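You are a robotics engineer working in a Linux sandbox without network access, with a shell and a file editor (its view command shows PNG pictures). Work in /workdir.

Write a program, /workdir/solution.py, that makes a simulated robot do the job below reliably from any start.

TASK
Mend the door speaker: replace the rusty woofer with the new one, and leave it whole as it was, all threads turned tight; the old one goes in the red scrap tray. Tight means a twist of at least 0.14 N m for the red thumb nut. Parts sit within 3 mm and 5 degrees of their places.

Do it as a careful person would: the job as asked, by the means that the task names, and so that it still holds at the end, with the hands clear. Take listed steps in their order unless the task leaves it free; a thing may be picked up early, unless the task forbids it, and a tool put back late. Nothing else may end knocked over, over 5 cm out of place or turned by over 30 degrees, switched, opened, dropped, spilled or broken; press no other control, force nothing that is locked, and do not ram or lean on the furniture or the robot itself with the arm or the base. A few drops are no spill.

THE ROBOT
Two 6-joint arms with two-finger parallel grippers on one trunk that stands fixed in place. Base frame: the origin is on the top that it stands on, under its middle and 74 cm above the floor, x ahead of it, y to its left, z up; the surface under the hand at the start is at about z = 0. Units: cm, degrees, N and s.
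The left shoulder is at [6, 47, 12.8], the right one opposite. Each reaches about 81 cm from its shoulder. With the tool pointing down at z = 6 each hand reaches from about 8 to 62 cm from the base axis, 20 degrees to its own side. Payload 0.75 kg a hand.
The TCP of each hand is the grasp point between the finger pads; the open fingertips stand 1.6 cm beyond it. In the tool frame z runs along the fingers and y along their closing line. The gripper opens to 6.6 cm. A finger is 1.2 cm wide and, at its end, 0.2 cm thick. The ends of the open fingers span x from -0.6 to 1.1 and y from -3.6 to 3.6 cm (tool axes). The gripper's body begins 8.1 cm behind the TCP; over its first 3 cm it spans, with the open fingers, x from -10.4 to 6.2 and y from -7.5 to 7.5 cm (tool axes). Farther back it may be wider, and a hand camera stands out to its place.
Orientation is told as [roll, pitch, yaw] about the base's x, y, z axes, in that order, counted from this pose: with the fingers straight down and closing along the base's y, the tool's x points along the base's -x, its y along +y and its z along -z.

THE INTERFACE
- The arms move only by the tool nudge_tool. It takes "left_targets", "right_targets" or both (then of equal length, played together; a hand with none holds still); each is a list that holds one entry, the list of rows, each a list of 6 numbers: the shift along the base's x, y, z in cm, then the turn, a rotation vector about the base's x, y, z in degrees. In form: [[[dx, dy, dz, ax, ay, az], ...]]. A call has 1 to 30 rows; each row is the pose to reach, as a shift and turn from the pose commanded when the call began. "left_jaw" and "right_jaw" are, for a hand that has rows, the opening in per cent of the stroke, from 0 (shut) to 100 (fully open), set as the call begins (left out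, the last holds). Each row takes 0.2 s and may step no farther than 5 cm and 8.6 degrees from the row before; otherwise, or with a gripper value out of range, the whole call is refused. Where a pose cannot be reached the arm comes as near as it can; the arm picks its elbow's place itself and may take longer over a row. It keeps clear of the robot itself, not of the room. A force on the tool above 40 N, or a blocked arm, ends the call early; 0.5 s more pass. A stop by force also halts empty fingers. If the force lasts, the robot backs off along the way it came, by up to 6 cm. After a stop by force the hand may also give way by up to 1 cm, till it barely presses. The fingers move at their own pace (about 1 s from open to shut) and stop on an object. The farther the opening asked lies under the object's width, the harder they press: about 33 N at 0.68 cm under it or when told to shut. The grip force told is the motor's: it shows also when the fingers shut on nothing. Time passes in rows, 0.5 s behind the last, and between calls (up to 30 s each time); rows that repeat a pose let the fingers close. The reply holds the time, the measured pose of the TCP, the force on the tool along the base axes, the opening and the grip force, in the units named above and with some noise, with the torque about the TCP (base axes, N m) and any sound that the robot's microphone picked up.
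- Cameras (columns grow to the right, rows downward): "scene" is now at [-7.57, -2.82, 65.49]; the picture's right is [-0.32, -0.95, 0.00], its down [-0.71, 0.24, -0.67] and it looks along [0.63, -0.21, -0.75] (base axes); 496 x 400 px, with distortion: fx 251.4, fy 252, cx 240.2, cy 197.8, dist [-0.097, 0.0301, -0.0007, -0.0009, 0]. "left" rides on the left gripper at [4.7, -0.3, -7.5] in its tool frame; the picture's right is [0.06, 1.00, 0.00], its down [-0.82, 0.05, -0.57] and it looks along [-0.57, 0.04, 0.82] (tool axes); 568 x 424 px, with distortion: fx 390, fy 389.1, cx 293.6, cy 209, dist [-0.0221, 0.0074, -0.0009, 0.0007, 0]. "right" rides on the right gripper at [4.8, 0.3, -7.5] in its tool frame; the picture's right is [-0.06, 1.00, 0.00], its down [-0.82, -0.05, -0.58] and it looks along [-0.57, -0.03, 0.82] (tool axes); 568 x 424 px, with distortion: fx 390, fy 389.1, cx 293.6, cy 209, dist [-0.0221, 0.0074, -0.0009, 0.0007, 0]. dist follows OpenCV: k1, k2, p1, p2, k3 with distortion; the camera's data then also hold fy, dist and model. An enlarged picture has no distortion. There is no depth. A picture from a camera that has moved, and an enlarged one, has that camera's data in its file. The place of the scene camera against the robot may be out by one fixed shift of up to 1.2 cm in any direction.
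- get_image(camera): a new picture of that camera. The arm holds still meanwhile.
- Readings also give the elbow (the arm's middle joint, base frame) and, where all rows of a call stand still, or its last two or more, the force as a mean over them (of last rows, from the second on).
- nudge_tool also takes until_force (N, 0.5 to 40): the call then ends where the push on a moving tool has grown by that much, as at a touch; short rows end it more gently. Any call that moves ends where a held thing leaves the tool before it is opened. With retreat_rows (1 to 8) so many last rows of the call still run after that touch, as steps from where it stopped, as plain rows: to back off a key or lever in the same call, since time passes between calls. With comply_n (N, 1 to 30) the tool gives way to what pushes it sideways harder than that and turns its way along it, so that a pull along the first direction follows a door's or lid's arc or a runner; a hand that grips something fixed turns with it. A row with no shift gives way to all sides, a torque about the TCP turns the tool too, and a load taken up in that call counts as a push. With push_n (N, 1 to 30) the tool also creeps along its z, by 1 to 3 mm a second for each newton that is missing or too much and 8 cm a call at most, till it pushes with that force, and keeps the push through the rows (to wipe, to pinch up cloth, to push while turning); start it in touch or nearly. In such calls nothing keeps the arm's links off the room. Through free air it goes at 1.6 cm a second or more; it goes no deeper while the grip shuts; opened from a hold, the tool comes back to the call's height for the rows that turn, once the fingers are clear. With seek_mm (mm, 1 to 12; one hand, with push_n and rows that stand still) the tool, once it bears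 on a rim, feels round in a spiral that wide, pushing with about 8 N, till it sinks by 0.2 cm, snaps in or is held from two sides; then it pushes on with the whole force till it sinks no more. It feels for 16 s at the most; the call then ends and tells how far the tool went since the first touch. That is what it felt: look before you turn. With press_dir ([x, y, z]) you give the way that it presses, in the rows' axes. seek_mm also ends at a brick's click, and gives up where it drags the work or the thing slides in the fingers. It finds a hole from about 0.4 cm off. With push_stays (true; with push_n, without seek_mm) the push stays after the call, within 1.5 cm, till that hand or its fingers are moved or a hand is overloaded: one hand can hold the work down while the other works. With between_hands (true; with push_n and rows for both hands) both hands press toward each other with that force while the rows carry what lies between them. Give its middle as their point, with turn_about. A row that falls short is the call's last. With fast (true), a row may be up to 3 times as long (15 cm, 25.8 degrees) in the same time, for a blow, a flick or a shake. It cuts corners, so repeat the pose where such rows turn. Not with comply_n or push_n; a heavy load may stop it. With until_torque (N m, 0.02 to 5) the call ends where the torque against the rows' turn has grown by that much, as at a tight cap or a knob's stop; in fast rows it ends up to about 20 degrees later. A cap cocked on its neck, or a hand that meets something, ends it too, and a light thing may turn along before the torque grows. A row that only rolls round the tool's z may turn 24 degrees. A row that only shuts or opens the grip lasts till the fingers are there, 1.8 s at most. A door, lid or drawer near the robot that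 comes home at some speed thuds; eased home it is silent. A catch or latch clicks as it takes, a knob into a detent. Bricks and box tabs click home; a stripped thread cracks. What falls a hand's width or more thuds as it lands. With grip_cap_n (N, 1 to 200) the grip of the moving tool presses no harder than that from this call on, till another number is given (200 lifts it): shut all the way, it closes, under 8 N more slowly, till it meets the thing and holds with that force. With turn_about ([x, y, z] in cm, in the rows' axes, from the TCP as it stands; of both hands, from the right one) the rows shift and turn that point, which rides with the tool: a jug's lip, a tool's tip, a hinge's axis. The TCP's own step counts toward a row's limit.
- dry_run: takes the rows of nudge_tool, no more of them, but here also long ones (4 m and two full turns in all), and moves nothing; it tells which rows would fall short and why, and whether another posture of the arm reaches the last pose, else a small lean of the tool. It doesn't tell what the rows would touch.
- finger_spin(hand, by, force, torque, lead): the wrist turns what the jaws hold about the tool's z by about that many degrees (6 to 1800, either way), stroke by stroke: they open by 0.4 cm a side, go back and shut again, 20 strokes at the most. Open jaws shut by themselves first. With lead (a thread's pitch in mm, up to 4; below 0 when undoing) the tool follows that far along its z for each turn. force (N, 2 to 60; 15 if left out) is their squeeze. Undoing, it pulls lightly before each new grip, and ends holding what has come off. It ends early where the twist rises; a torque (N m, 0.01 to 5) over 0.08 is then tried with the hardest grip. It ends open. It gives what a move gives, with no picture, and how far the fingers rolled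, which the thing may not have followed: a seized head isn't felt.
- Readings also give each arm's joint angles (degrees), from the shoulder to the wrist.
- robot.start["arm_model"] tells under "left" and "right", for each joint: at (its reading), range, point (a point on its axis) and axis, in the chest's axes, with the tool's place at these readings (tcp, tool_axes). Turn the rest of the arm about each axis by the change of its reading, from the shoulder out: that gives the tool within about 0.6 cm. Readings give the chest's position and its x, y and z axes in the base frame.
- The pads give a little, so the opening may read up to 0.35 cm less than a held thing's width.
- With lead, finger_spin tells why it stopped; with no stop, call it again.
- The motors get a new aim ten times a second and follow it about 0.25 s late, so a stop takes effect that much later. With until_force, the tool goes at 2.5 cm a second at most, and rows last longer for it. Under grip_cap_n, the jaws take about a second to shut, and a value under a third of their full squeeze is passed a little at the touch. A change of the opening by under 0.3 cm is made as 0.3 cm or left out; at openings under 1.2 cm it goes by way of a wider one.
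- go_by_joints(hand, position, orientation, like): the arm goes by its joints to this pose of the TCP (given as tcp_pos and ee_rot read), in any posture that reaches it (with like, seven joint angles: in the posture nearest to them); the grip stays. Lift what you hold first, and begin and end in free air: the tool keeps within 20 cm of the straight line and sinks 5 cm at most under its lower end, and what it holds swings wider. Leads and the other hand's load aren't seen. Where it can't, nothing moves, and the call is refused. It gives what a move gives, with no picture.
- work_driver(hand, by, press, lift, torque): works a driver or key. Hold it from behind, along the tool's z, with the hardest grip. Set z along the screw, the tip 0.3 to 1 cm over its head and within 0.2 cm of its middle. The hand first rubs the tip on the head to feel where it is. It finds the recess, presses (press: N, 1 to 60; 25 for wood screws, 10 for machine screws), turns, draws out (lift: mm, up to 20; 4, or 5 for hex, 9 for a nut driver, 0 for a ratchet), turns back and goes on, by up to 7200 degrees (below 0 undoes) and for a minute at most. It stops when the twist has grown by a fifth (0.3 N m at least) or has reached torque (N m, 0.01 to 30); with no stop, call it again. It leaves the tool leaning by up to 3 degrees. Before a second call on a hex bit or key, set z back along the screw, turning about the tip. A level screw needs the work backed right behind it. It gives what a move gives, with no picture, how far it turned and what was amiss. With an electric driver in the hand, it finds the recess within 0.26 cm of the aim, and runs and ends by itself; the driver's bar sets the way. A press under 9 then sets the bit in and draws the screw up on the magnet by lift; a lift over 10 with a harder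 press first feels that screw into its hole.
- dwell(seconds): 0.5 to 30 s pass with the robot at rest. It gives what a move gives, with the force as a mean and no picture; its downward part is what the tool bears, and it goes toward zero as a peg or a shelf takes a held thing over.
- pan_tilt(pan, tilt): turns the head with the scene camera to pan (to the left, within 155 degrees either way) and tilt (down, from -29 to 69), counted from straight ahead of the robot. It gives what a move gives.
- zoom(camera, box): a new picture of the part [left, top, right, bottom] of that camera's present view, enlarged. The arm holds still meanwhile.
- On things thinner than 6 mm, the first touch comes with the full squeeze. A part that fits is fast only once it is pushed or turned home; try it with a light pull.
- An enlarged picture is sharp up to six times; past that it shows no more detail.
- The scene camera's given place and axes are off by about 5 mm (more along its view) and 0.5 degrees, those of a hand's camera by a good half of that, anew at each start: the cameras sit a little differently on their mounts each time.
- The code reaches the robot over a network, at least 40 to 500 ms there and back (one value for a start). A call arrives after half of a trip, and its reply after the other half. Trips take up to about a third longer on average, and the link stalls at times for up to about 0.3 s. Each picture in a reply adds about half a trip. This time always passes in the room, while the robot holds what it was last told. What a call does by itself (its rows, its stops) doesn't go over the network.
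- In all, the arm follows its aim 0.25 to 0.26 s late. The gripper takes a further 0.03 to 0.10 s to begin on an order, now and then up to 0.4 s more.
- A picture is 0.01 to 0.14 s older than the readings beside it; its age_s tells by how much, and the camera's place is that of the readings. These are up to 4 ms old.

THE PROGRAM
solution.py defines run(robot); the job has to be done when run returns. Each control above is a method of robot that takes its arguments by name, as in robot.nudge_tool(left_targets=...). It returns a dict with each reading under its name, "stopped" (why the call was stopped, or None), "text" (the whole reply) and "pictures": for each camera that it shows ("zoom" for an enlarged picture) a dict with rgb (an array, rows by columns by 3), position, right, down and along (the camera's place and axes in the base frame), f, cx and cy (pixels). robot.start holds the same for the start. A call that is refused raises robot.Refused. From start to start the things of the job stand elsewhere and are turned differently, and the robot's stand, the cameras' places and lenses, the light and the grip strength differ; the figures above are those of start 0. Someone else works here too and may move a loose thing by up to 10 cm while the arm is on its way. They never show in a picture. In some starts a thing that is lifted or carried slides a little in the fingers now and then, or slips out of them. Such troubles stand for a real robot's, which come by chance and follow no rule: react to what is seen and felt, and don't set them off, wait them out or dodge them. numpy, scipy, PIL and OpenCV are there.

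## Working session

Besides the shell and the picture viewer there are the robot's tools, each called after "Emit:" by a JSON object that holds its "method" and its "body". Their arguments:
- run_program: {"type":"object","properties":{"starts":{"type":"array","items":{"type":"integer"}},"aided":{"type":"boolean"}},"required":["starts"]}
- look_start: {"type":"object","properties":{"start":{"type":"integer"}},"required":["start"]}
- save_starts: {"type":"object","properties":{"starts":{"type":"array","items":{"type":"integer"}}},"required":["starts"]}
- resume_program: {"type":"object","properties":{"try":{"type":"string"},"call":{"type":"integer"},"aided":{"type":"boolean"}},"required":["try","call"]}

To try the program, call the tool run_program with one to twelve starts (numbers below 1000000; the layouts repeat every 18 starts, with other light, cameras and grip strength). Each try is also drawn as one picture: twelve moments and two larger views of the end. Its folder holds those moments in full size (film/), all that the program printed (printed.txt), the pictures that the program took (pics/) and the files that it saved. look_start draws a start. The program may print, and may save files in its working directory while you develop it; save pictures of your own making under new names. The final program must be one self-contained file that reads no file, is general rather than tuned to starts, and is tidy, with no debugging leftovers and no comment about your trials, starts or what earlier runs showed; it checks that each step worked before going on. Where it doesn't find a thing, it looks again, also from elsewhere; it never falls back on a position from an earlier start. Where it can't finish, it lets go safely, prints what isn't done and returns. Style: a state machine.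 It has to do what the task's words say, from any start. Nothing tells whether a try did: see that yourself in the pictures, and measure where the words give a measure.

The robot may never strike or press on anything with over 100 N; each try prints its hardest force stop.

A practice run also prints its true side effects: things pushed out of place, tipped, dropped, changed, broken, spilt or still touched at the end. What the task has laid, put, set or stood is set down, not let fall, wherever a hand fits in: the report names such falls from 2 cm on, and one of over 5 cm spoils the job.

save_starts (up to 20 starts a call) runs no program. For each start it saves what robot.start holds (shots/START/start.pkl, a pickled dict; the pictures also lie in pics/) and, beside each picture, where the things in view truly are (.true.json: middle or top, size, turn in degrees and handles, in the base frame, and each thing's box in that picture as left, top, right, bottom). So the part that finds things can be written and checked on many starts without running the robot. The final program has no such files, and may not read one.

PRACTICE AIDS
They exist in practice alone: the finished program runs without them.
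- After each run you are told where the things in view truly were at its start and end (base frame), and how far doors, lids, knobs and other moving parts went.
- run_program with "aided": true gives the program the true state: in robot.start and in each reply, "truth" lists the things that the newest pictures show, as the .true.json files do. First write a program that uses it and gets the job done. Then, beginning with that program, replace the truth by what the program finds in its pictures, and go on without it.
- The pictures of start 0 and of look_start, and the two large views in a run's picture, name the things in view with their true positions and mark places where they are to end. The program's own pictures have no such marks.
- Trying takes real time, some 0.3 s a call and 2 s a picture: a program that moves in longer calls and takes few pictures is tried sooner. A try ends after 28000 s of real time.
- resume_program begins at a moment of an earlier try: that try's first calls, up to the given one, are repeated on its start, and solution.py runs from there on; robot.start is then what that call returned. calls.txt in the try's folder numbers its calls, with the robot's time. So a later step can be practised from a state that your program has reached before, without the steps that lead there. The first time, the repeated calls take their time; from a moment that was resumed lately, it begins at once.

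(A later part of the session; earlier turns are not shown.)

```bash
cd /workdir; cat src/c_vision.py src/d_arm.py
```

```text
# ---------------------------------------------------------------- pictures

def tone(rgb):
    level = np.log(rgb + 8.0)
    return np.stack([level.mean(-1), level[..., 0] - level[..., 1]], -1)


def likeness(change, step):
    """How well a change of tone across an edge matches the expected one; 1 is a clear edge."""
    return (np.concatenate([change, np.abs(change)], -1) * step).sum(-1).clip(0, 1)


def hidden(parts, points):
    out = np.zeros(len(points), bool)
    for shape, T in parts:
        back = inv(T)
        local = put(back, points)
        for solid in shape:
            out |= solid.hides(back[:3, 3], local)
    return out


RANDOM = np.random.default_rng(0)
Fit = namedtuple('Fit', 'change weight pull hits seen share')


class View:
    """One picture. Parts are given to it as (shape, pose in the camera)."""

    def __init__(self, camera, picture):
        self.camera = camera
        self.rgb = picture['rgb'].astype(np.float32)
        self.soft = cv2.GaussianBlur(self.rgb, (0, 0), 0.7)
        self.size = np.array(self.rgb.shape[1::-1])
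        axes = np.c_[picture['right'], picture['down'], picture['along']]
        self.told = frame(picture['position'], Rotation.from_matrix(axes).as_matrix())
        self.focal = np.array([picture['f'], picture.get('fy', picture['f'])])
        self.centre = np.array([picture['cx'], picture['cy']])
        self.distortion = picture.get('dist', np.zeros(5))

    def pixel(self, points):
        depth = np.maximum(points[..., 2], 0.1)
        x, y = points[..., 0] / depth, points[..., 1] / depth
        k1, k2, p1, p2, _ = self.distortion
        r = np.minimum(x * x + y * y, 2.5)
        gain = 1 + k1 * r + k2 * r * r
        return self.centre + self.focal * np.stack([x * gain + 2 * p1 * x * y + p2 * (r + 2 * x * x),
                                                    y * gain + p1 * (r + 2 * y * y) + 2 * p2 * x * y], -1)

    def shows(self, points):
        uv = self.pixel(points)
        return (points[..., 2] > 2) & (uv > 3).all(-1) & (uv < self.size - 4).all(-1)

    @staticmethod
    def sample(image, uv):
        uv = uv.astype(np.float32)
        return cv2.remap(image, uv[..., 0], uv[..., 1], cv2.INTER_LINEAR, borderMode=cv2.BORDER_REPLICATE)

    def edges(self, parts, others):
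        """Visible edge points of the parts, their outward normals in the picture, and their steps."""
        rows = []
        for shape, T in parts:
            S = np.vstack([solid.samples for solid in shape])
            axes = (S[:, 3:12].reshape(-1, 3) @ T[:3, :3].T).reshape(-1, 9)
            rows.append(np.c_[put(T, S[:, :3]), axes, S[:, 12:]])
        points, along, one, other, outer, inner = np.split(np.vstack(rows), [3, 6, 9, 12, 16], 1)
        sight = unit(points)
        a, b = (one * sight).sum(1, keepdims=True), (other * sight).sum(1, keepdims=True)
        outline = (a < 0) != (b < 0)
        step = outer * outline + inner * ((a < -0.08) & (b < -0.08))
        out = np.cross(sight, along)
        out *= np.sign((out * (other + one * outline)).sum(1, keepdims=True))
        keep = np.flatnonzero(step.any(1) & self.shows(points))
        keep = keep[~hidden(parts + others, points[keep])]
        points, uv = points[keep], self.pixel(points[keep])
        normal = unit(self.pixel(points + 0.01 * along[keep]) - uv)[:, ::-1] * (1, -1)
        normal *= np.sign((normal * (self.pixel(points + 0.01 * out[keep]) - uv)).sum(1, keepdims=True))
        return points, normal, step[keep]

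    def seek(self, points, normal, step, reach):
        """The likeliest edges along each normal: their offsets in pixels, and how good they are."""
        offsets = np.arange(-int(reach) - 3, int(reach) + 4.0)
        line = self.pixel(points)[:, None] + offsets[:, None] * normal[:, None]
        aside = 1.2 * normal[:, None, ::-1] * (1, -1)
        line = sum(self.sample(self.soft, line + k * aside) for k in (-1, 0, 1)) / 3
        tones = tone(line)
        good = likeness(tones[:, 5:-1] - tones[:, 1:-5], step[:, None])
        slope = norm(line[:, 3:-1] - line[:, 1:-3], axis=2)
        a, b, c = slope[:, :-2], slope[:, 1:-1], slope[:, 2:]
        good *= (b >= a) & (b > c) & (good > 0.25)
        peak = offsets[3:-3] + np.clip(0.5 * (a - c) / np.minimum(a - 2 * b + c, -1e-6), -0.5, 0.5)
        best = np.argsort(-good * np.exp(-0.3 * (peak / reach) ** 2), axis=1)[:, :4]
        return np.take_along_axis(peak, best, 1), np.take_along_axis(good, best, 1)

    def fit(self, parts, others, cov):
        """The change of the first part's pose, with prior cov, that lays all parts on their edges."""
        lead, prior = parts[0][1], inv(cov + 1e-6 * np.eye(6))
        change, reach, last = np.zeros(6), None, 0
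        while last < 2:
            pose = lead @ twist(change)
            points, normal, step = self.edges([(s, pose @ inv(lead) @ T) for s, T in parts], others)
            if len(points) < 12:
                return Fit(change, np.zeros((6, 6)), np.zeros(6), 0, len(points), 0)
            local, uv = put(inv(pose), points), self.pixel(points)
            J = np.stack([((self.pixel(put(pose @ twist(e), local)) - uv) * normal).sum(1)
                          for e in 1e-3 * np.eye(6)], 1) / 1e-3
            reach = np.clip(reach / 2.4 if reach else 3 * np.sqrt((J @ cov * J).sum(1).mean()), 3, 70)
            last += reach == 3
            offsets, good = self.seek(points, normal, step, reach)
            more = hunt(J, offsets, good, change, prior, reach) if reach > 5 else np.zeros(6)
            for scale in (2.5, 1.8, 1.3, 1.0, 0.8, 0.7):
                miss = (J @ more)[:, None] - offsets
                trust = 0.3 * good / (1 + (miss / scale) ** 2) ** 2
                miss, trust = miss[np.arange(len(J)), trust.argmax(1)], trust.max(1)
                weight = J.T @ (J * trust[:, None])
                pull = weight @ (change + more) - J.T @ (trust * miss)
                more = solve(weight + prior, pull) - change
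            change = change + more
        hits = int(((np.abs(miss) < 1.2) & (trust > 0)).sum())
        return Fit(change, weight, pull, hits, len(J), hits / len(J))

    def sweep(self, parts, others, shifts, spacing):
        """How much of the parts' outline shows, blurred, under each of the shifts."""
        points, normal, step = (a[::len(a) // 90 + 1] for a in self.edges(parts, []))
        if len(points) < 12:
            return np.zeros(len(shifts))
        blur = max(0.8, 0.35 * spacing * self.focal[0] / points[:, 2].mean())
        tones = tone(cv2.GaussianBlur(self.rgb, (0, 0), blur))
        moved = points + shifts[:, None]
        uv = self.pixel(moved)
        change = self.sample(tones, uv + 1.8 * blur * normal) - self.sample(tones, uv - 1.8 * blur * normal)
        shown = self.shows(moved)
        return (likeness(change, step) * shown).sum(1) / np.maximum(shown.sum(1), 0.7 * len(points))


def hunt(J, offsets, good, change, prior, reach):
    """Random search, narrowing by steps, for the further change that lays most points on an edge."""
    some = RANDOM.permutation(len(J))[:250]
    J, offsets, good = (a[some].astype(np.float32) for a in (J, offsets, good))
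    cov, centre = inv(prior + J.T @ J / len(J) / (reach / 2) ** 2), np.zeros(6)
    for width in np.geomspace(max(2, reach / 6), 1.3, 12, dtype=np.float32):
        tries = centre + RANDOM.standard_normal((300, 6)) @ np.linalg.cholesky(cov).T
        tries[0] = centre
        miss = (tries.astype(np.float32) @ J.T)[:, None] - offsets.T
        score = (good.T / (1 + (miss / width) ** 2)).max(1).mean(1)
        score -= 0.002 * ((tries + change) @ prior * (tries + change)).sum(1)
        top = tries[np.argsort(-score)[:25]]
        cov, centre = 0.3 * cov + 0.7 * (top - centre).T @ (top - centre) / 25, top[:12].mean(0)
    return centre


# ---------------------------------------------------------------- arms

class Trouble(Exception):
    """A step cannot be done."""


class Arm:
    """One arm: its readings, its joint model with the estimated offsets, and its moves.

    Goals are true poses of the tool. A joint sags under gravity and starts to move only when its
    command has crossed its friction band, so the command's lead over it is tracked and made up for.
    """
    JOINTS = [0, 1, 3, 4, 5, 6]
    SAG = np.array([0, 1.7, 0.75, 0.8, 0.8, 0])         # per cm that a degree lowers the TCP
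    BAND = np.array([0.13, 0.08, 0.4, 0.11, 0.2, 0.18])
    DRAG = np.array([0, 1.3, 0, 0, 0, 0])               # more band, likewise per cm

    def __init__(self, robot, side):
        self.robot, self.side = robot, side
        self.hand = side + ' hand'
        model = robot.start['arm_model'][side]
        self.zero, self.limits, self.points, self.axes = (
            np.array(model[key])[self.JOINTS] for key in ('at', 'range', 'point', 'axis'))
        self.tip = frame(model['tcp'], Rotation.from_matrix(np.transpose(model['tool_axes'])).as_matrix())
        self.chest = frame(robot.start['chest position'], np.transpose(robot.start['chest axes']))
        self.shoulder = put(self.chest, self.points[1])
        self.offsets, self.lead, self.play = np.zeros(6), np.zeros(6), np.eye(4)
        self.travel = 0.0
        self.q = self.read = None
        self.note(robot.start)

    def chain(self, q):
        """The tool's pose at these joint angles, and what a degree of each joint does to it."""
        T, screws = self.chest, []
        for point, axis, angle in zip(self.points, self.axes, q - self.zero):
            screws.append((put(T, point), T[:3, :3] @ axis))
            R = turn(axis * angle)
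            T = T @ frame(point - R @ point, R)
        T = T @ self.tip
        points, axes = np.transpose(screws, (1, 0, 2))
        return T, np.vstack([np.radians(np.cross(axes, T[:3, 3] - points)).T, axes.T])

    def note(self, reply):
        side = self.side
        R = Rotation.from_euler('xyz', reply[side + '_ee_rot'], degrees=True).as_matrix()
        self.q = np.array(reply[side + '_joint angles'])[self.JOINTS]
        self.width = reply[side + '_grip_width']
        self.squeeze = reply[side + '_finger_force']
        self.force = np.array(reply[side + '_wrist_force'])
        self.torque = reply[side + '_wrist_torque'][2]
        self.update(frame(reply[side + '_tcp_pos'], R) @ DOWN)

    def update(self, read):
        """Takes a new read pose; it is finer than the joint readings, so these are fitted to it."""
        T, J = self.chain(self.q)
        self.q = self.q + solve(J.T @ J + 1e-4 * np.eye(6), J.T @ gap(read, T))
        if self.read is not None:
            moved = gap(read, self.read)
            change, (sag, band) = solve(J.T @ J + 1e-4 * np.eye(6), J.T @ moved), self.slack(self.q)
            self.lead = np.where(np.abs(change) > 0.4, np.sign(change) * band - sag, self.lead - change)
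            self.travel += norm(moved[:3]) + norm(moved[3:]) / 4
        self.read = read

    def slack(self, q):
        """Each joint's sag and half the width of its friction band."""
        lever, heavy = -self.chain(q)[1][2], self.squeeze > 10 and 5 < self.width < 6
        return lever * (self.SAG + 0.45 * heavy), self.BAND + self.DRAG * np.abs(lever)

    def tool(self):
        return self.chain(self.q + self.offsets)[0] @ self.play

    def solve_for(self, goal, q):
        """The joint angles nearest to q that give this pose, or None."""
        for _ in range(40):
            T, J = self.chain(q)
            miss = gap(goal, T)
            if norm(miss) < 1e-3:
                return q
            step = solve(J.T @ J + 1e-4 * np.eye(6), J.T @ miss)
            q = q + step / max(1, np.abs(step).max() / 25)
        return None

    def joints_for(self, goal, margin=2):
        """The joint readings that put the tool at the goal, or None if it is out of reach."""
        q = self.solve_for(goal @ inv(self.play), self.q + self.offsets)
        if q is None:
            return None
        q = (q - self.offsets + 180) % 360 - 180
        return q if ((q > self.limits[:, 0] + margin) & (q < self.limits[:, 1] - margin)).all() else None

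    def change_for(self, goal):
        q = self.joints_for(goal)
        if q is None:
            raise Trouble(f'the {self.side} arm cannot reach {goal[:3, 3].round(1)}')
        return q - self.q

    def call(self, control, **arguments):
        reply = getattr(self.robot, control)(**arguments)
        self.note(reply)
        return reply

    def nudge(self, rows, jaw=None, **options):
        options[self.side + '_targets'] = [np.array(rows, float).tolist()]
        if jaw is not None:
            options[self.side + '_jaw'] = float(np.clip(jaw / 0.066, 0, 100))
        return self.call('nudge_tool', **options)

    def drive(self, change, speed=12.0, rest=1, **options):
        """Changes the joints by so much, with the TCP on a straight line."""
        start, goal = self.chain(self.q)[0][:3, 3], self.q + change
        way = self.chain(goal)[0][:3, 3] - start
        swing = max(norm(self.chain(q)[1][3:] @ change) for q in (self.q, goal))
        n = int(np.ceil(max(7.5 * norm(way) / speed, swing / 4.2, np.abs(change).max() / 5, 1)))
        sag, band = self.slack(self.q)
        lead, passed, heading = self.lead.clip(-sag - band - 0.3, band - sag + 0.3), self.q, np.zeros(6)
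        poses = [self.chain(self.q + lead)[0]]
        for t in np.arange(1, n + 1) / n:
            t = t * t * (3 - 2 * t)
            between = self.q + t * change
            q = self.solve_for(frame(start + t * way, self.chain(between)[0][:3, :3]), between)
            q = between if q is None else q
            moved, (sag, band) = np.abs(q - passed) > 0.03, self.slack(q)
            heading, passed = np.where(moved, np.sign(q - passed), heading), np.where(moved, q, passed)
            lead = np.where(heading, heading * band - sag, lead)
            poses.append(self.chain(q + lead)[0])
        poses += poses[-1:] * rest
        for i in range(0, len(poses) - 1, 30):
            if self.nudge([gap(T, poses[i]) for T in poses[i + 1:i + 31]], **options)['stopped']:
                self.lead = -self.slack(self.q)[0]
                return False
        short = goal - self.q
        self.lead = lead + np.where(np.abs(change) > 0.5, 0.5 * short.clip(-0.5, 0.5), short)
        return True

    def move(self, goal, **options):
        return self.drive(self.change_for(goal), **options)

    def settle(self, goal, within=0.05, tries=8):
        """Creeps onto the goal. Shoulder and elbow stick most, so small errors are left to the wrist."""
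        weights = np.array([20, 20, 6, 1, 1, 1])
        for _ in range(tries):
            miss = gap(goal, self.tool())
            if norm(miss[:3] * weights[:3]) < 20 * within and norm(miss[3:]) < 0.8:
                return True
            J, free = self.chain(self.q + self.offsets)[1], np.ones(6)
            change = solve(J, miss)
            for joint, least in ((1, 0.45), (2, 0.22)):
                if abs(change[joint]) < least:
                    free[joint] = 0
                    change = np.linalg.lstsq(J * free * weights[:, None], miss * weights, rcond=None)[0]
            self.drive(0.9 * change, speed=5)
        return False

    def roll(self, angle, step=20.0, rise=0.0, **options):
        """Turns the last joint alone, clockwise for a positive angle, while the tool rises by so much."""
        axis = self.chain(self.q + self.lead)[0][:3, 2]
        n = int(np.ceil(abs(angle) / step))
        rows = [np.r_[0, 0, t * rise, t * angle * axis] for t in np.r_[np.arange(1, n + 1) / n, 1, 1]]
        return self.nudge(rows, **options)

    def jaws(self, opening, **options):
        self.nudge(np.zeros((2, 6)), jaw=opening, **options)
        return self.width
```

```bash
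cd /workdir; cat src/e_belief.py src/f_job.py src/g_job.py
```

```text
# ---------------------------------------------------------------- where things are

def lying(shift, spin):
    """Doubt about a thing that stands on something level."""
    return np.array([shift, shift, 0.02, 0.05, 0.05, spin])


class Belief:
    """Cameras, hands and things as a tree of frames, with the joint covariance of their errors."""
    PLAY = np.array([0.06, 0.06, 0.06, 0.15, 0.15, 0.15])
    ENOUGH = 0.55            # share of a thing's edge points that must lie on edges

    def __init__(self, robot, arms):
        self.robot, self.arms = robot, arms
        self.joints = {side + ' joints': arm for side, arm in arms.items()}
        names = ['scene', *arms, *self.joints, *(arm.hand for arm in arms.values()), *SHAPES]
        self.slot = {name: slice(6 * i, 6 * i + 6) for i, name in enumerate(names)}
        self.cov = np.zeros((6 * len(names),) * 2)
        self.parent, self.rest = {}, {}
        told = {name: View(name, picture).told for name, picture in robot.start['pictures'].items()}
        self.scene_told = told['scene']
        self.mounts = {side: inv(arm.read) @ told[side] for side, arm in arms.items()}
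        self.place('scene', None, told['scene'], (0.7, 0.7, 0.9, 0.5, 0.5, 0.5))
        for side, arm in arms.items():
            self.place(side + ' joints', None, np.eye(4), (1.2, 1.2, 1.2, 3.5, 3.5, 4.5))
            self.place(arm.hand, side + ' joints', np.eye(4), self.PLAY)
            self.place(side, arm.hand, self.mounts[side], (0.2, 0.2, 0.45, 0.3, 0.3, 0.3))

    # The filter

    def place(self, name, parent, pose, doubt):
        """Starts a frame afresh at a pose in its parent."""
        self.parent[name], self.rest[name] = parent, pose
        self.cov[self.slot[name]] = self.cov[:, self.slot[name]] = 0
        self.loosen(name, doubt)

    def hand_over(self, name, parent, doubt):
        """Lets a thing ride on another frame from now on."""
        self.place(name, parent, inv(self.pose(parent)) @ self.pose(name), doubt)

    def loosen(self, name, doubt):
        self.cov[self.slot[name], self.slot[name]] += np.diag(np.square(doubt))

    def pose(self, name):
        if name is None:
            return np.eye(4)
        if name in self.joints:
            return self.joints[name].chain(self.joints[name].q + self.joints[name].offsets)[0]
        return self.pose(self.parent[name]) @ self.rest[name]

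    def sway(self, name):
        """How each error in the filter moves a frame, as a twist about the base."""
        H = np.zeros((6, len(self.cov)))
        while name is not None:
            T = self.pose(name)
            if name in self.joints:
                arm = self.joints[name]
                H[:, self.slot[name]] = adjoint(frame(T[:3, 3])) @ arm.chain(arm.q + arm.offsets)[1]
            else:
                H[:, self.slot[name]] = adjoint(T)
            name = self.parent[name]
        return H

    def relative(self, name, other):
        return adjoint(inv(self.pose(name))) @ (self.sway(name) - self.sway(other))

    def absorb(self, H, fit, distance, rough=1):
        """Kalman update with a fit, whose weight is capped by what the shapes are true to."""
        floor = np.diag(np.r_[[0.015 + 0.0012 * distance] * 3, [0.12] * 3] ** 2) * rough ** 2
        gain = self.cov @ H.T @ inv(np.eye(6) + fit.weight @ (H @ self.cov @ H.T + floor))
        change = gain @ fit.pull
        self.cov -= gain @ fit.weight @ H @ self.cov
        self.cov = (self.cov + self.cov.T) / 2
        for name in self.rest:
            if name in self.joints:
                self.joints[name].offsets += change[self.slot[name]]
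            else:
                self.rest[name] = self.rest[name] @ twist(change[self.slot[name]])
        for arm in self.arms.values():
            arm.play = self.rest[arm.hand]

    def age(self, arm):
        """What the joint model does not explain of a hand's pose changes as the arm moves."""
        kept, slot = np.exp(-0.03 - arm.travel / 15), self.slot[arm.hand]
        self.rest[arm.hand] = arm.play = twist(kept * gap(arm.play, np.eye(4)))
        self.cov[slot] *= kept
        self.cov[:, slot] *= kept
        self.loosen(arm.hand, self.PLAY * np.sqrt(1 - kept ** 2))
        arm.travel = 0.0

    # Looking

    def picture(self, camera, name=None, half=None):
        """A picture; with a name, one enlarged to half cm on either side of that thing."""
        view = View(camera, self.robot.get_image(camera=camera)['pictures'][camera])
        if camera in self.arms:
            self.arms[camera].update(view.told @ inv(self.mounts[camera]))
        for arm in self.arms.values():
            self.age(arm)
        view.aim = np.eye(4)
        if name is None:
            return view
        spot = put(inv(self.pose(camera)), self.pose(name)[:3, 3])
        extent = view.size / 2 * np.clip(2 * half * view.focal[0] / spot[2] / view.size[0], 1 / 6, 1)
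        middle = view.pixel(spot).clip(extent, view.size - extent)
        corners = [int(v) for v in np.r_[middle - extent, middle + extent]]
        near = View(camera, self.robot.zoom(camera=camera, box=corners)['pictures']['zoom'])
        near.aim = inv(view.told) @ near.told
        return near

    def known(self):
        return [name for name in SHAPES if name in self.rest]

    def family(self, name):
        """A thing and those that sit fast on it."""
        return [name] + [n for n in self.known() if self.parent[n] == name]

    def parts(self, view, name, also=()):
        """What is fitted for a thing or a hand, and what may hide it, in the camera."""
        back, mine, others = inv(self.pose(view.camera) @ view.aim), [], []
        for arm in self.arms.values():
            T = back @ arm.tool()
            shapes, into = (FINGERS, mine) if name == arm.hand else (FINGER_HULLS, others)
            into += [(WRIST_HULL, T)] + [(shapes[k], T @ flat(0, k * arm.width / 2, 0)) for k in BOTH]
        family = list(dict.fromkeys([*self.family(name), *also])) if name in SHAPES else []
        mine += [(SHAPES[n], back @ self.pose(n)) for n in family]
        return mine, others + [(SHAPES[n], back @ self.pose(n)) for n in self.known() if n not in family]

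    def see(self, view, name, slack=None):
        """Fits a thing where it is believed to be and, with slack, also near there. True if it shows."""
        mine, others = self.parts(view, name)
        H = self.relative(name, view.camera)
        cov = H @ self.cov @ H.T
        fit = view.fit(mine, others, cov)
        if slack is not None and fit.share < 0.9:
            wide = view.fit(mine, others, cov + np.diag(np.square(slack)))
            if wide.share >= self.ENOUGH and wide.hits > 1.08 * fit.hits + 3:
                self.loosen(name, slack)
                fit = wide
        if fit.share >= self.ENOUGH:
            self.absorb(H, fit, norm(mine[0][1][:3, 3]))
        return fit.share >= self.ENOUGH

    def align(self, view):
        """Fits all things as one, for a camera whose place is still too vague to tell them apart."""
        mine, others = self.parts(view, 'baffle', self.known())
        H = self.relative('baffle', view.camera)
        fit = max((view.fit(mine, others, H @ self.cov @ H.T) for _ in range(3)), key=lambda fit: fit.hits)
        if fit.share >= self.ENOUGH:
            self.absorb(H, fit, norm(mine[0][1][:3, 3]), rough=5)
        return fit.share >= self.ENOUGH

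    def corners(self, name):
        return put(self.pose(name), CORNERS[name])

    def distance(self, name, points, outline=np.zeros((1, 2))):
        """How far an outline about each of the points stays from a thing, seen from above."""
        return outside((rim(self.corners(name))[:, None] - outline).reshape(-1, 2), points)

    def floor(self, points, name):
        """The height of what a thing would stand on at these points."""
        height = np.zeros(len(points))
        for below, top in (('board', BOARD_TOP), ('tray', 0.4), ('baffle', BAFFLE_TOP)):
            if below == name:
                break
            if below in self.rest:
                height[self.distance(below, points) < 0] = self.pose(below)[2, 3] + top
        return height

    def search(self, view, name, centre, radius, stance=np.eye(4)):
        """Looks for a thing on any level surface within radius of centre. True if it is found."""
        before = self.parent.get(name), self.rest.get(name), self.cov.copy()
        size = np.abs(CORNERS[name][:, :2]).max()
        spacing = np.clip(min(size / 7, radius / 8), 0.4, 2.5)
        line = np.arange(-radius, radius + 0.01, spacing)
        spots = np.array([(x, y, 0) for x in line for y in line if np.hypot(x, y) <= radius]) + (*centre[:2], 0)
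        spots[:, 2] = self.floor(spots, name)
        yaws = np.linspace(0, 180, int(np.pi * size / spacing), endpoint=False) if size > 2 else [0]
        shifts = (spots - (*centre[:2], BOARD_TOP)) @ (self.pose(view.camera) @ view.aim)[:3, :3]
        scores, doubt = [], lying(spacing, 90 / len(yaws) if size > 2 else 0)
        for yaw in yaws:
            self.place(name, None, flat(*centre[:2], BOARD_TOP, yaw) @ stance, doubt)
            scores.append(view.sweep(*self.parts(view, name), shifts, spacing))
        scores, found = np.array(scores), []
        for _ in range(4):
            i, j = np.unravel_index(scores.argmax(), scores.shape)
            turned = np.abs((np.array(yaws) - yaws[i] + 90) % 180 - 90)
            scores[np.ix_(turned < 20, norm(spots - spots[j], axis=1) < 3 * spacing)] = 0
            self.place(name, None, flat(*spots[j], yaws[i]) @ stance, doubt)
            H = self.relative(name, view.camera)
            fit = view.fit(*self.parts(view, name), H @ self.cov @ H.T)
            found.append((fit.hits * fit.share * (fit.share >= self.ENOUGH), self.rest[name]))
        score, pose = max(found, key=lambda pair: pair[0])
        self.place(name, None, pose, doubt)
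        if score and self.see(view, name):
            return True
        self.parent[name], self.rest[name], self.cov = before
        if self.rest[name] is None:
            del self.rest[name]
        return False


# ---------------------------------------------------------------- handling

NUTS = ('right nut', 'left nut')
SEATS = {'cover': flat(0, 0, BAFFLE_TOP),
         'rusty woofer': flat(0, 0, BAFFLE_TOP),
         'new woofer': flat(0, 0, BAFFLE_TOP),
         'right nut': flat(STUD, 0, BAFFLE_TOP + FLANGE),
         'left nut': flat(-STUD, 0, BAFFLE_TOP + FLANGE)}
FIRM = np.zeros(6)
NUDGED = lying(0.6, 4)
TAKEN = np.array([0.15, 0.15, 0.12, 1.5, 1.5, 1.5])
SLIPPED = np.array([0.4, 0.4, 0.4, 6, 6, 4])

Grip = namedtuple('Grip', 'height yaw opening width')


def grip_for(name):
    """The TCP's height and turn on a thing, the opening to come with, and the width then held."""
    if name == 'cover':
        return Grip(7.9, 0, 4.0, 1.35)
    return Grip(2.4, 0, 3.8, 2.05) if name in NUTS else Grip(4.4, 90, 6.6, 5.4)


class Lost(Trouble):
    """A thing is not where it was believed to be."""

    def __init__(self, name):
        super().__init__(f'the {name} is not where it was')
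        self.name = name


class Handling:
    """Looking at, taking, carrying and setting down the things of the job."""

    def __init__(self, robot):
        self.robot = robot
        self.left, self.right = Arm(robot, 'left'), Arm(robot, 'right')
        self.world = Belief(robot, {'left': self.left, 'right': self.right})
        self.pose = self.world.pose

    def held(self, arm):
        return next((name for name in self.world.known() if self.world.parent[name] == arm.hand), None)

    def check_hold(self, arm):
        name = self.held(arm)
        if name and arm.width < grip_for(name).width - 0.9:
            self.world.hand_over(name, None, SLIPPED)
            raise Lost(name)

    def go(self, arm, goal, **options):
        arm.move(goal, **options)
        self.check_hold(arm)

    def hop(self, arm, goal, **options):
        """Goes over what lies on the way, no higher than needed."""
        world, here, load = self.world, arm.tool(), self.held(arm)
        way, q, change = goal[:3, 3] - here[:3, 3], arm.q + arm.offsets, arm.change_for(goal)
        if norm(way[:2]) > 1.5 or np.abs(change[3:]).max() > 25:
            steps = np.linspace(0, 1, 31)
            poses = [frame(here[:3, 3] + t * way, arm.chain(q + t * change)[0][:3, :3]) for t in steps]
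            body = put(inv(here), world.corners(load)) if load else np.c_[disc(4.5, n=12), np.full(12, FINGERTIP)]
            swept = np.vstack([body @ T[:3, :3].T for T in poses[::5]])
            spots, tops = np.array([T[:3, 3] for T in poses]), np.zeros(len(steps))
            for name in set(world.known()) - {load}:
                near = world.distance(name, spots, rim(swept)) < 1.5
                tops[near] = np.maximum(tops[near], world.corners(name)[:, 2].max())
            needed = np.maximum(tops - swept[:, 2].min() + (1.3 if load else 2.0), spots[:, 2])
            for i in crest(needed):
                if needed[i] > spots[i, 2] + 0.3:
                    self.go(arm, raised(poses[i], needed[i] - spots[i, 2]), **options)
        self.go(arm, goal, **options)

    def retire(self, arm):
        """Takes an arm aside, where it hides nothing and is out of the other's way."""
        x, y, z = arm.shoulder
        aside = flat(x + 21, y - 5 * np.sign(y), z + 16) @ DOWN
        if norm(gap(aside, arm.tool())[:3]) > 4:
            self.hop(arm, aside)

    def vantage(self, arm, point, yaw, height):
        """An upright tool pose, within reach, from which the hand's camera looks at the point."""
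        goal = flat(*point, yaw) @ flat(4.75 - 0.6 * (height + 7.5), 0, height) @ DOWN
        while norm(goal[:2, 3] - arm.shoulder[:2]) > 30 and arm.joints_for(goal, 12) is None:
            goal[:2, 3] += unit(arm.shoulder[:2] - goal[:2, 3])
        return goal

    def look(self, arm, *names):
        """Takes a picture with the hand's camera; True if the first of the things shows."""
        view = self.world.picture(arm.side)
        return [self.world.see(view, name, SLIPPED if name == self.held(arm) else NUDGED) for name in names][0]

    def free_spot(self, name, yaw, near, arms):
        """The pose nearest to a point where a thing stands level and clear of all else, within the arms' reach."""
        world, board = self.world, self.pose('board')
        outline = rim(put(flat(0, 0, 0, yaw), CORNERS[name]))
        spots = np.array([(x, y, 0.0) for x in np.arange(6, board[0, 3] + 6, 0.5) for y in np.arange(-45, 30, 0.5)])
        on_board = world.distance('board', (spots[:, None, :2] + outline).reshape(-1, 2)).reshape(len(spots), -1)
        on_board = on_board.max(1) < -0.4
        free = on_board | (world.distance('board', spots, outline) > 1.0)
        for other in set(world.known()) - {name, 'board'}:
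            free &= world.distance(other, spots, outline) > 1.8
        for foot, radius in ((np.zeros(3), 7), (self.left.shoulder, 12), (self.right.shoulder, 12)):
            free &= outside((disc(radius, *foot[:2])[:, None] - outline).reshape(-1, 2), spots) > 0
        cost = 0.3 * norm(spots[:, :2] - near[:2], axis=1)
        for arm in arms:
            reach = norm(spots[:, :2] - arm.shoulder[:2], axis=1)
            free &= (reach > 24) & (reach < 57)
            cost += (reach - 50).clip(0) ** 2 / 4
        if not free.any():
            raise Trouble(f'there is no room for the {name}')
        best = np.where(free, cost, np.inf).argmin()
        return flat(*spots[best, :2], board[2, 3] + BOARD_TOP * on_board[best], yaw)

    def grip_on(self, arm, name, yaw):
        """The tool's pose in a thing's frame: of the turns that suit the thing, the one nearest to yaw."""
        grip = grip_for(name)
        off = yaw - yaw_of(self.pose(name)) - grip.yaw
        return flat(0, 0, grip.height, grip.yaw + (off if name in NUTS else 180 * round(off / 180))) @ DOWN

    def reach_for(self, arm, name, grip, *also):
        """Brings the open fingers round a thing, looking at it on the way down."""
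        lead = self.world.parent[name] or name
        self.hop(arm, raised(self.pose(name) @ grip, 5), jaw=grip_for(name).opening)
        for height in (2.4, 0):
            if not self.look(arm, lead, *also):
                raise Lost(lead)
            goal = raised(self.pose(name) @ grip, height)
            if norm(gap(goal, arm.tool())[:2]) > 0.35:
                arm.settle(raised(goal, arm.tool()[2, 3] - goal[2, 3]), 0.2, 3)
            arm.move(raised(goal, 0.25), speed=5)
        arm.settle(goal, 0.08)

    def grasp(self, arm, name):
        """Shuts the fingers; the thing rides with the hand from then on."""
        if abs(arm.jaws(0) - grip_for(name).width) > 0.4:
            arm.jaws(grip_for(name).opening)
            self.go(arm, raised(arm.tool(), 5))
            raise Lost(name)
        self.world.hand_over(name, arm.hand, TAKEN)

    def bring(self, arm, pose):
        """The tool's pose that puts what it holds at this pose."""
        return pose @ inv(self.world.rest[self.held(arm)])

    def release(self, arm, pose, parent=None):
        """Opens the fingers on a thing that stands level near this pose, and draws the hand up."""
        name = self.held(arm)
        here = self.pose(name)
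        self.world.place(name, None, flat(*here[:2, 3], pose[2, 3], yaw_of(here)), lying(0.3, 2))
        if parent:
            self.world.hand_over(name, parent, lying(0.2, 1.5))
        arm.jaws(min(arm.width + 0.5, 6.6))
        arm.jaws(grip_for(name).opening)
        self.go(arm, raised(arm.tool(), 4.5), speed=6)

    def set_down(self, arm, pose):
        """Carries what the hand holds to a free spot and stands it there."""
        name = self.held(arm)
        self.hop(arm, self.bring(arm, raised(pose, 1.3)), speed=8)
        self.look(arm, name, 'board')
        self.go(arm, self.bring(arm, raised(pose, 0.3)), speed=3)
        self.go(arm, self.bring(arm, raised(pose, -0.2)), speed=2)
        self.release(arm, pose)
        if not self.look(arm, name):
            raise Lost(name)


def crest(heights):
    """The indices at which a string, drawn taut over the heights, bends; with both ends."""
    bends = [0]
    while bends[-1] < len(heights) - 1:
        i = bends[-1]
        slopes = (heights[i + 1:] - heights[i]) / np.arange(1, len(heights) - i)
        bends.append(i + 1 + np.flatnonzero(slopes > slopes.max() - 1e-3)[-1])
    return bends


# ---------------------------------------------------------------- the job

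class Job(Handling):
    """The states. Each does one step, checks it and names the next."""

    def survey(self):
        world = self.world
        self.retire(self.left)
        self.retire(self.right)
        if not world.search(world.picture('scene'), 'board', (33, -10), 22):
            raise Trouble('the work board is not to be seen')
        view, middle = world.picture('scene', 'board', 44), self.pose('board')[:3, 3]
        world.see(view, 'board')
        world.place('baffle', None, np.eye(4), FIRM)
        world.place('cover', 'baffle', SEATS['cover'], FIRM)
        for name in ('baffle', 'tray', 'new woofer'):
            if not world.search(view, name, middle, 40):
                raise Trouble(f'the {name} is not to be seen')
        if self.pose('baffle')[1, 0] > 0:
            world.place('baffle', None, self.pose('baffle') @ flat(0, 0, 0, 180), NUDGED)
        world.see(world.picture('scene', 'baffle', 17), 'baffle', NUDGED)
        world.search(world.picture('scene', 'new woofer', 12), 'new woofer', self.pose('new woofer')[:3, 3], 1.3)
        for name in ('rusty woofer', *NUTS):
            world.place(name, 'baffle', SEATS[name], FIRM)
        return 'calibrate'

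    def calibrate(self):
        """Learns from the fingers where each hand's camera sits, and from the speaker how each arm is off."""
        world = self.world
        for arm, shift, stops in ((self.right, 0, ((0, 24), (60, 20), (-60, 18))),
                                  (self.left, -8, ((-75, 24), (-30, 18)))):
            for opening in (3.6, 6.6):
                arm.jaws(opening)
                world.see(world.picture(arm.side), arm.hand)
            aligned = False
            for yaw, height in stops:
                self.hop(arm, self.vantage(arm, put(self.pose('baffle'), (shift, 0, 4)), yaw, height))
                view = world.picture(arm.side)
                aligned = aligned or world.align(view)
                for name in ('baffle', 'board', 'new woofer') if aligned else ():
                    world.see(view, name)
            if not aligned:
                raise Trouble(f'the {arm.side} hand does not see the speaker')
            if arm is self.right:
                self.retire(arm)
        return 'fetch'

    def fetch(self):
        """The left hand stands the new woofer where the right one reaches it."""
        left, name = self.left, 'new woofer'
        self.reach_for(left, name, self.grip_on(left, name, -30), 'board')
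        self.grasp(left, name)
        self.go(left, raised(left.tool(), 1.5), speed=5)
        self.look(left, name)
        yaw = yaw_of(self.pose(name)) - yaw_of(left.tool() @ DOWN)
        self.set_down(left, self.free_spot(name, yaw, put(self.pose('baffle'), (-15, 0, 0)), (left, self.right)))
        return 'uncover'

    def ledge(self):
        """The left hand's pose with its shut fingertips on the baffle's left ledge, leaning outwards."""
        return self.pose('baffle') @ frame((-9.9, 0, BAFFLE_TOP + 0.2), turn((0, -30, 0)) @ turn((0, 0, 180))) \
            @ DOWN @ flat(-0.38, 0, -FINGERTIP)

    def uncover(self):
        """The left hand holds the baffle down while the right one pulls the cover off."""
        world, left, right = self.world, self.left, self.right
        self.hop(left, self.ledge() @ flat(0, 0, -14), jaw=6.6)
        left.move(self.ledge() @ flat(0, 0, -4))
        if not self.look(left, 'baffle'):
            raise Lost('baffle')
        left.move(self.ledge() @ flat(0, 0, -1.5), jaw=0, speed=5, rest=4)
        left.settle(self.ledge() @ flat(0, 0, -1.2), 0.1)
        self.reach_for(right, 'cover', flat(-1.0, 0, grip_for('cover').height) @ DOWN)
        left.move(raised(self.ledge(), 0.3), speed=3)
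        left.nudge(np.zeros((13, 6)), push_n=20, push_stays=True, press_dir=[0, 0, -1])
        self.grasp(right, 'cover')
        low = right.tool()[2, 3]
        for _ in range(6):
            right.nudge([[0, 0, z, 0, 0, 0] for z in (0.4, 0.8, 1.2, 1.2)])
            self.check_hold(right)
            if right.tool()[2, 3] > low + 1.2:
                break
        left.move(self.ledge() @ flat(0, 0, -10), speed=8)
        self.look(right, 'cover')
        world.see(world.picture('scene', 'baffle', 17), 'baffle', NUDGED)
        self.retire(left)
        return 'park cover'

    def park_cover(self):
        baffle = self.pose('baffle')
        self.set_down(self.right, self.free_spot('cover', yaw_of(baffle), put(baffle, (8, 0, 0)), (self.right,)))
        return 'undo'
```

```bash
cd /workdir; ls dev; cat dev/build.py dev/wrap.py dev/dbg.py dev/x4.py dev/x3.py dev/ov.py dev/ed.py dev/mont.py
```

```text
build.py
core.py
dbg.py
e1.py
e2.py
e3.py
e4.py
e5.py
e6.py
e7.py
ed.py
fing.pkl
g1.py
g2.py
g3.py
g4.py
g5.py
g6.py
g7.py
geo.py
gfit.py
k1.py
k2.py
k3.py
mont.py
ov.py
plot.py
pnp.pkl
s1.py
s2.py
t1.py
vis.py
wrap.py
x1.py
x2.py
x3.py
x4.py
xlib.py
#!/usr/bin/env python3
# build.py [experiment.py [snapshot glob]] -> solution.py
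import sys,glob,base64,zlib
s=''.join(open(f).read() for f in sorted(glob.glob('/workdir/src/*.py')))
if len(sys.argv)>1:
    snap=''
    if len(sys.argv)>2:
        f=sorted(glob.glob('/workdir/runs/'+sys.argv[2]))[0]; print(f); snap=base64.b64encode(zlib.compress(open(f,'rb').read())).decode()
    s+=open('/workdir/dev/dbg.py').read()+open('/workdir/dev/wrap.py').read()+f'SNAP={snap!r}\n'+open(sys.argv[1]).read()
compile(s,'s','exec'); open('/workdir/solution.py','w').write(s)

# ================= development wrapper =================
import pickle, base64, zlib, time, traceback, os
def P(*a): print(*a,file=open('out.txt','a'))
class Tap:
    def __init__(s,robot,n=0): s.r=robot; s.start=robot.start; s.Refused=robot.Refused; s.n=n; s.log=[]; s.truth=None; s.t=robot.start.get('time_s')
    def __getattr__(s,name):
        def f(**k):
            try: r=getattr(s.r,name)(**k)
            except Exception as e: P('REFUSED',name,e); raise
            s.n+=1; s.t=r.get('time_s',s.t); s.log.append((s.n,name,k,{a:b for a,b in r.items() if a!='pictures'}))
            if r.get('truth'): s.truth=r['truth']
            if name not in('get_image','zoom'):
                h=k.get('hand') or ('left' if 'left_targets' in k else 'right'); rows=k.get(h+'_targets')
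                o={a:b for a,b in k.items() if 'targets' not in a}
                if rows: o={'rows':len(rows[0]),'to':np.round(rows[0][-1],2).tolist(),**o}
                P(f' {s.n} t{s.t} {name[:6]} {h[0]}',o,'p',r[h+'_tcp_pos'],r[h+'_ee_rot'],'F',r[h+'_wrist_force'],'Tz',r[h+'_wrist_torque'][2],'w',r[h+'_grip_width'],r[h+'_finger_force'],r['stopped'] or '')
                extra=[l for l in r['text'].split('\n') if l and not l.startswith(('left_','right_','time_s','chest','head pan'))]
                extra=[l for l in extra if 'joints allow' not in l and not l.startswith('truth')]
                if extra: P('     >',' | '.join(extra)[:700])
            return r
        return f
VIEWS=[]; TAP=[None]
_see=Belief.see; _fit=View.fit; _pic=Belief.picture; FITS=[]
def fit_(s,*a): f=_fit(s,*a); FITS.append(f); return f
def flush(b):
    if VIEWS and VIEWS[-1]['im'] is not None:
        v=VIEWS[-1]; os.makedirs('ov',exist_ok=True); cv2.imwrite(f"ov/{v['n']:03d}_{v['cam']}.jpg",v['im'][...,::-1],[1,88]); v['im']=None
def pic_(s,camera,*a,**k):
    flush(s); v=_pic(s,camera,*a,**k)
    VIEWS.append(dict(n=TAP[0].n,cam=camera,png=cv2.imencode('.png',v.rgb.astype(np.uint8))[1],told=v.told,aim=v.aim,focal=v.focal,centre=v.centre,dist=v.distortion,seen=[],
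        arms={h:(a.q.copy(),a.read.copy(),a.width) for h,a in s.arms.items()},truth=TAP[0].truth,
        im=cv2.resize(v.rgb.astype(np.uint8),None,fx=1.5,fy=1.5,interpolation=cv2.INTER_CUBIC)))
    return v
def see_(s,view,name,*a,**k):
    del FITS[:]; ok=_see(s,view,name,*a,**k); T=s.pose(name); v=VIEWS[-1]
    mine,others=s.parts(view,name)
    if v['im'] is not None: mark(v['im'],view,*view.edges(mine,others),1.5)
    v['seen'].append((name,ok,{n:inv(s.pose(view.camera)@view.aim)@s.pose(n) for n in s.known()+[a.hand for a in s.arms.values()]},s.family(name) if name in SHAPES else []))
    rel=s.rest[name]; rel=gap(rel,DOWN) if s.parent[name] and 'hand' in s.parent[name] else gap(rel,np.eye(4))
    P(f'   see {TAP[0].n} {view.camera} {name}: {"ok" if ok else "NO"}',' '.join(f'{f.hits}/{f.seen} d{f.change}' for f in FITS),'->',s.parent[name] or '',rel)
    return ok
DRIVES=[]; _drive=Arm.drive
def drive_(s,change,*a,**k):
    q,lead=s.q.copy(),s.lead.copy(); goal=s.chain(q+change)[0]; ok=_drive(s,change,*a,**k)
    DRIVES.append((TAP[0].n,s.side,q,change,lead,s.q.copy(),s.lead.copy(),k)); P('       miss',gap(s.chain(s.q)[0],goal),'dq',change,'e',s.q-q-change); return ok
Arm.drive=drive_
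View.fit=fit_; Belief.see=see_; Belief.picture=pic_
def snap(job,tag):
    t=job.robot; objs=[job,job.left,job.right,job.world]; p=job.__dict__.pop('pose')
    for o in objs: o.robot=None
    d=[{k:v for k,v in o.__dict__.items() if k not in('left','right','world','arms','joints')} for o in objs]
    os.makedirs('snap',exist_ok=True); pickle.dump((t.n,tag,d),open(f'snap/{t.n:03d}_{tag}.pkl','wb'))
    for o in objs: o.robot=t
    job.pose=p; P(f'=== {tag} call {t.n} t {t.t} offsets',job.right.offsets,job.left.offsets)
def restore(tap):
    n,tag,d=pickle.loads(zlib.decompress(base64.b64decode(SNAP))); tap.n=n
    objs=[object.__new__(c) for c in (Job,Arm,Arm,Belief)]
    for o,e in zip(objs,d): o.__dict__.update(e); o.robot=tap
    job,job.left,job.right,job.world=objs; w=job.world
    w.arms={'left':job.left,'right':job.right}; w.joints={h+' joints':a for h,a in w.arms.items()}; job.pose=w.pose
    return job,tag
def run(robot):
    tap=TAP[0]=Tap(robot); t0=time.time(); job=None
    try:
        job,state=restore(tap) if SNAP else (Job(tap),'survey')
        experiment(job,state)
    except Exception: P(traceback.format_exc()); print(traceback.format_exc()[-600:])
    finally:
        if job: flush(job.world); snap(job,'end')
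        pickle.dump(tap.log,open('log.pkl','wb')); pickle.dump(DRIVES,open('drives.pkl','wb')); pickle.dump(VIEWS,open('views.pkl','wb')); P('real',time.time()-t0,'cpu',time.process_time())
def states(job,state,until=None):
    while state and state!=until:
        snap(job,state); state=getattr(job,state.replace(' ','_'))()
    return state
def tell(job,tag):
    t={a['name']:a for a in job.robot.truth or []}
    P('TRUTH',tag,[(n[-12:],a['centre'],a['yaw'],a.get('tilt')) for n,a in t.items() if 'centre' in a and 'yaw' in a and 'board' not in n and 'leaf' not in n and 'shorts' not in n])
# appended to the core in development: drawing
def overlay(view,mine,others,scale=1.5):
    pts,n,st=view.edges(mine,others)
    im=cv2.resize(view.rgb.astype(np.uint8),None,fx=scale,fy=scale,interpolation=cv2.INTER_CUBIC)
    return mark(im,view,pts,n,st,scale)
def mark(im,view,pts,n,st,scale):
    if len(pts):
        off,good=view.seek(pts,n,st,3); ok=((good>0)&(abs(off)<1.2)).any(1)
        for p,o in zip(view.pixel(pts),ok): cv2.circle(im,tuple(np.round(((p+0.5)*scale-0.5)*16).astype(int)),12,(0,255,0) if o else (0,200,255),-1,cv2.LINE_AA,4)
    return im
def overlay_all(b,view,names,scale=1.5):
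    im=cv2.resize(view.rgb.astype(np.uint8),None,fx=scale,fy=scale,interpolation=cv2.INTER_CUBIC)
    for n in names: mark(im,view,*view.edges(*b.parts(view,n)),scale)
    return im
def sheet(ims,cols,w=760,path='/tmp/m.png'):
    from PIL import Image
    h=int(w*424/568); ims=[cv2.resize(i,(w,h),interpolation=cv2.INTER_AREA) for i in ims]
    ims+=[ims[0]*0]*(-len(ims)%cols)
    Image.fromarray(np.vstack([np.hstack(ims[i:i+cols]) for i in range(0,len(ims),cols)])).save(path)
np.set_printoptions(precision=2,suppress=True,linewidth=200)
def experiment(job,state):
    w=job.world; r=job.right; name='right nut'
    def rel(): P('REL',gap(inv(job.pose('baffle')@SEATS[name])@r.tool(),DOWN),'q',r.q)
    def nut():
        v=w.picture('right'); w.see(v,'baffle',NUDGED); w.loosen(name,np.array([0.01,0.01,0.15,0,0,0])); w.see(v,name)
        t=[a for a in job.robot.truth if 'nut' in a['name'] and a['centre'][1]<-18]
        P('NUT',gap(inv(job.pose('baffle')@SEATS[name])@job.pose(name),np.eye(4)),[(a['centre'],a['yaw'],a.get('tilt')) for a in t])
    def centre(dz=0):
        r.settle(job.pose(name)@flat(0,0,2.75+dz,yaw_of(r.tool()@DOWN)-yaw_of(job.pose(name)))@DOWN,0.07,4); rel()
    w.hand_over(name,None,lying(0.05,0))
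    r.jaws(3.1); centre(); r.roll(165-r.q[5]); rel(); nut()
    for i in range(12):
        centre(); r.jaws(0,grip_cap_n=20); rel(); z=r.tool()[2,3]
        r.roll(-165-r.q[5],rise=0.1); rel(); nut()
        z=r.tool()[2,3]; r.move(raised(r.tool(),0.4),speed=2); rel()
        if r.tool()[2,3]>z+0.22:
            snap(job,'off')
            for k in range(3): r.move(raised(r.tool(),0.4),speed=2); rel(); nut()
            w.picture('scene',name,6)
            break
        r.jaws(3.1); rel(); centre(); r.roll(165-r.q[5]); rel(); nut()

def experiment(job,state):
    states(job,state,'undo'); snap(job,'undo'); w=job.world; r=job.right
    for yaw,h in ((0,14),(-90,12),(90,12),(0,8)):
        job.hop(r,job.vantage(r,put(job.pose('baffle'),(0,0,5)),yaw,h),jaw=6.6); job.look(r,'baffle'); tell(job,yaw)
#!/usr/bin/env python3
# ov.py RUNGLOB cols width ids... -> /tmp/m.png   (ids: n, a-b)
import sys,glob,numpy as np,cv2
cols,w=int(sys.argv[2]),int(sys.argv[3]); ims=[]
for run in sorted(glob.glob('/workdir/runs/'+sys.argv[1])):
    for f in sorted(glob.glob(run+'/ov/*.jpg'),key=lambda f:int(f.split('/')[-1].split('_')[0])):
        n=int(f.split('/')[-1].split('_')[0])
        if any(int(a.split('-')[0])<=n<=int(a.split('-')[-1]) for a in sys.argv[4:]):
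            im=cv2.resize(cv2.imread(f),(w,w*424//568),interpolation=cv2.INTER_AREA); cv2.putText(im,run.split('/')[-1][4:]+' '+f.split('/')[-1][:-4],(3,14),0,0.5,(0,255,255)); ims.append(im)
print(len(ims)); ims+=[ims[0]*0]*(-len(ims)%cols)
cv2.imwrite('/tmp/m.png',np.vstack([np.hstack(ims[i:i+cols]) for i in range(0,len(ims),cols)]))
def sub(p,*pairs):
    p='/workdir/src/'+[f for f in sorted(__import__('os').listdir('/workdir/src')) if f.startswith(p)][0]; s=open(p).read()
    for a,b in zip(pairs[::2],pairs[1::2]):
        if '…' in a:
            x,y=a.split('…'); i=s.index(x); j=s.index(y,i+len(x)); s=s[:i]+b+s[j:]
        else:
            assert s.count(a)==1,(p,a,s.count(a)); s=s.replace(a,b)
    open(p,'w').write(s)
#!/usr/bin/env python3
import sys,glob,numpy as np
from PIL import Image, ImageDraw
# usage: mont.py run cols scale id id ...
run=glob.glob(f'/workdir/runs/{sys.argv[1]}*')[0]; cols=int(sys.argv[2]); sc=float(sys.argv[3])
fs=[]
for a in sys.argv[4:]:
    if a=='all': fs+=sorted(glob.glob(run+'/pics/*.png'))
    elif '-' in a and a[0].isdigit():
        lo,hi=map(int,a.split('-'))
        for i in range(lo,hi+1): fs+=sorted(glob.glob(run+'/pics/%03d_*.png'%i))
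    elif a.isdigit(): fs+=sorted(glob.glob(run+'/pics/%03d_*.png'%int(a)))
    else: fs+=sorted(glob.glob(run+'/'+a))
W,H=int(568*sc),int(424*sc)
M=Image.new('RGB',(W*cols,H*((len(fs)+cols-1)//cols)))
for i,f in enumerate(fs):
    im=Image.open(f).convert('RGB'); k=min(W/im.width,H/im.height); im=im.resize((int(im.width*k),int(im.height*k)),Image.LANCZOS)
    ImageDraw.Draw(im).text((3,3),f.split('/')[-1],fill=(255,255,0))
    M.paste(im,((i%cols)*W,(i//cols)*H))
M.save('/tmp/m.png'); print(len(fs),M.size)
```

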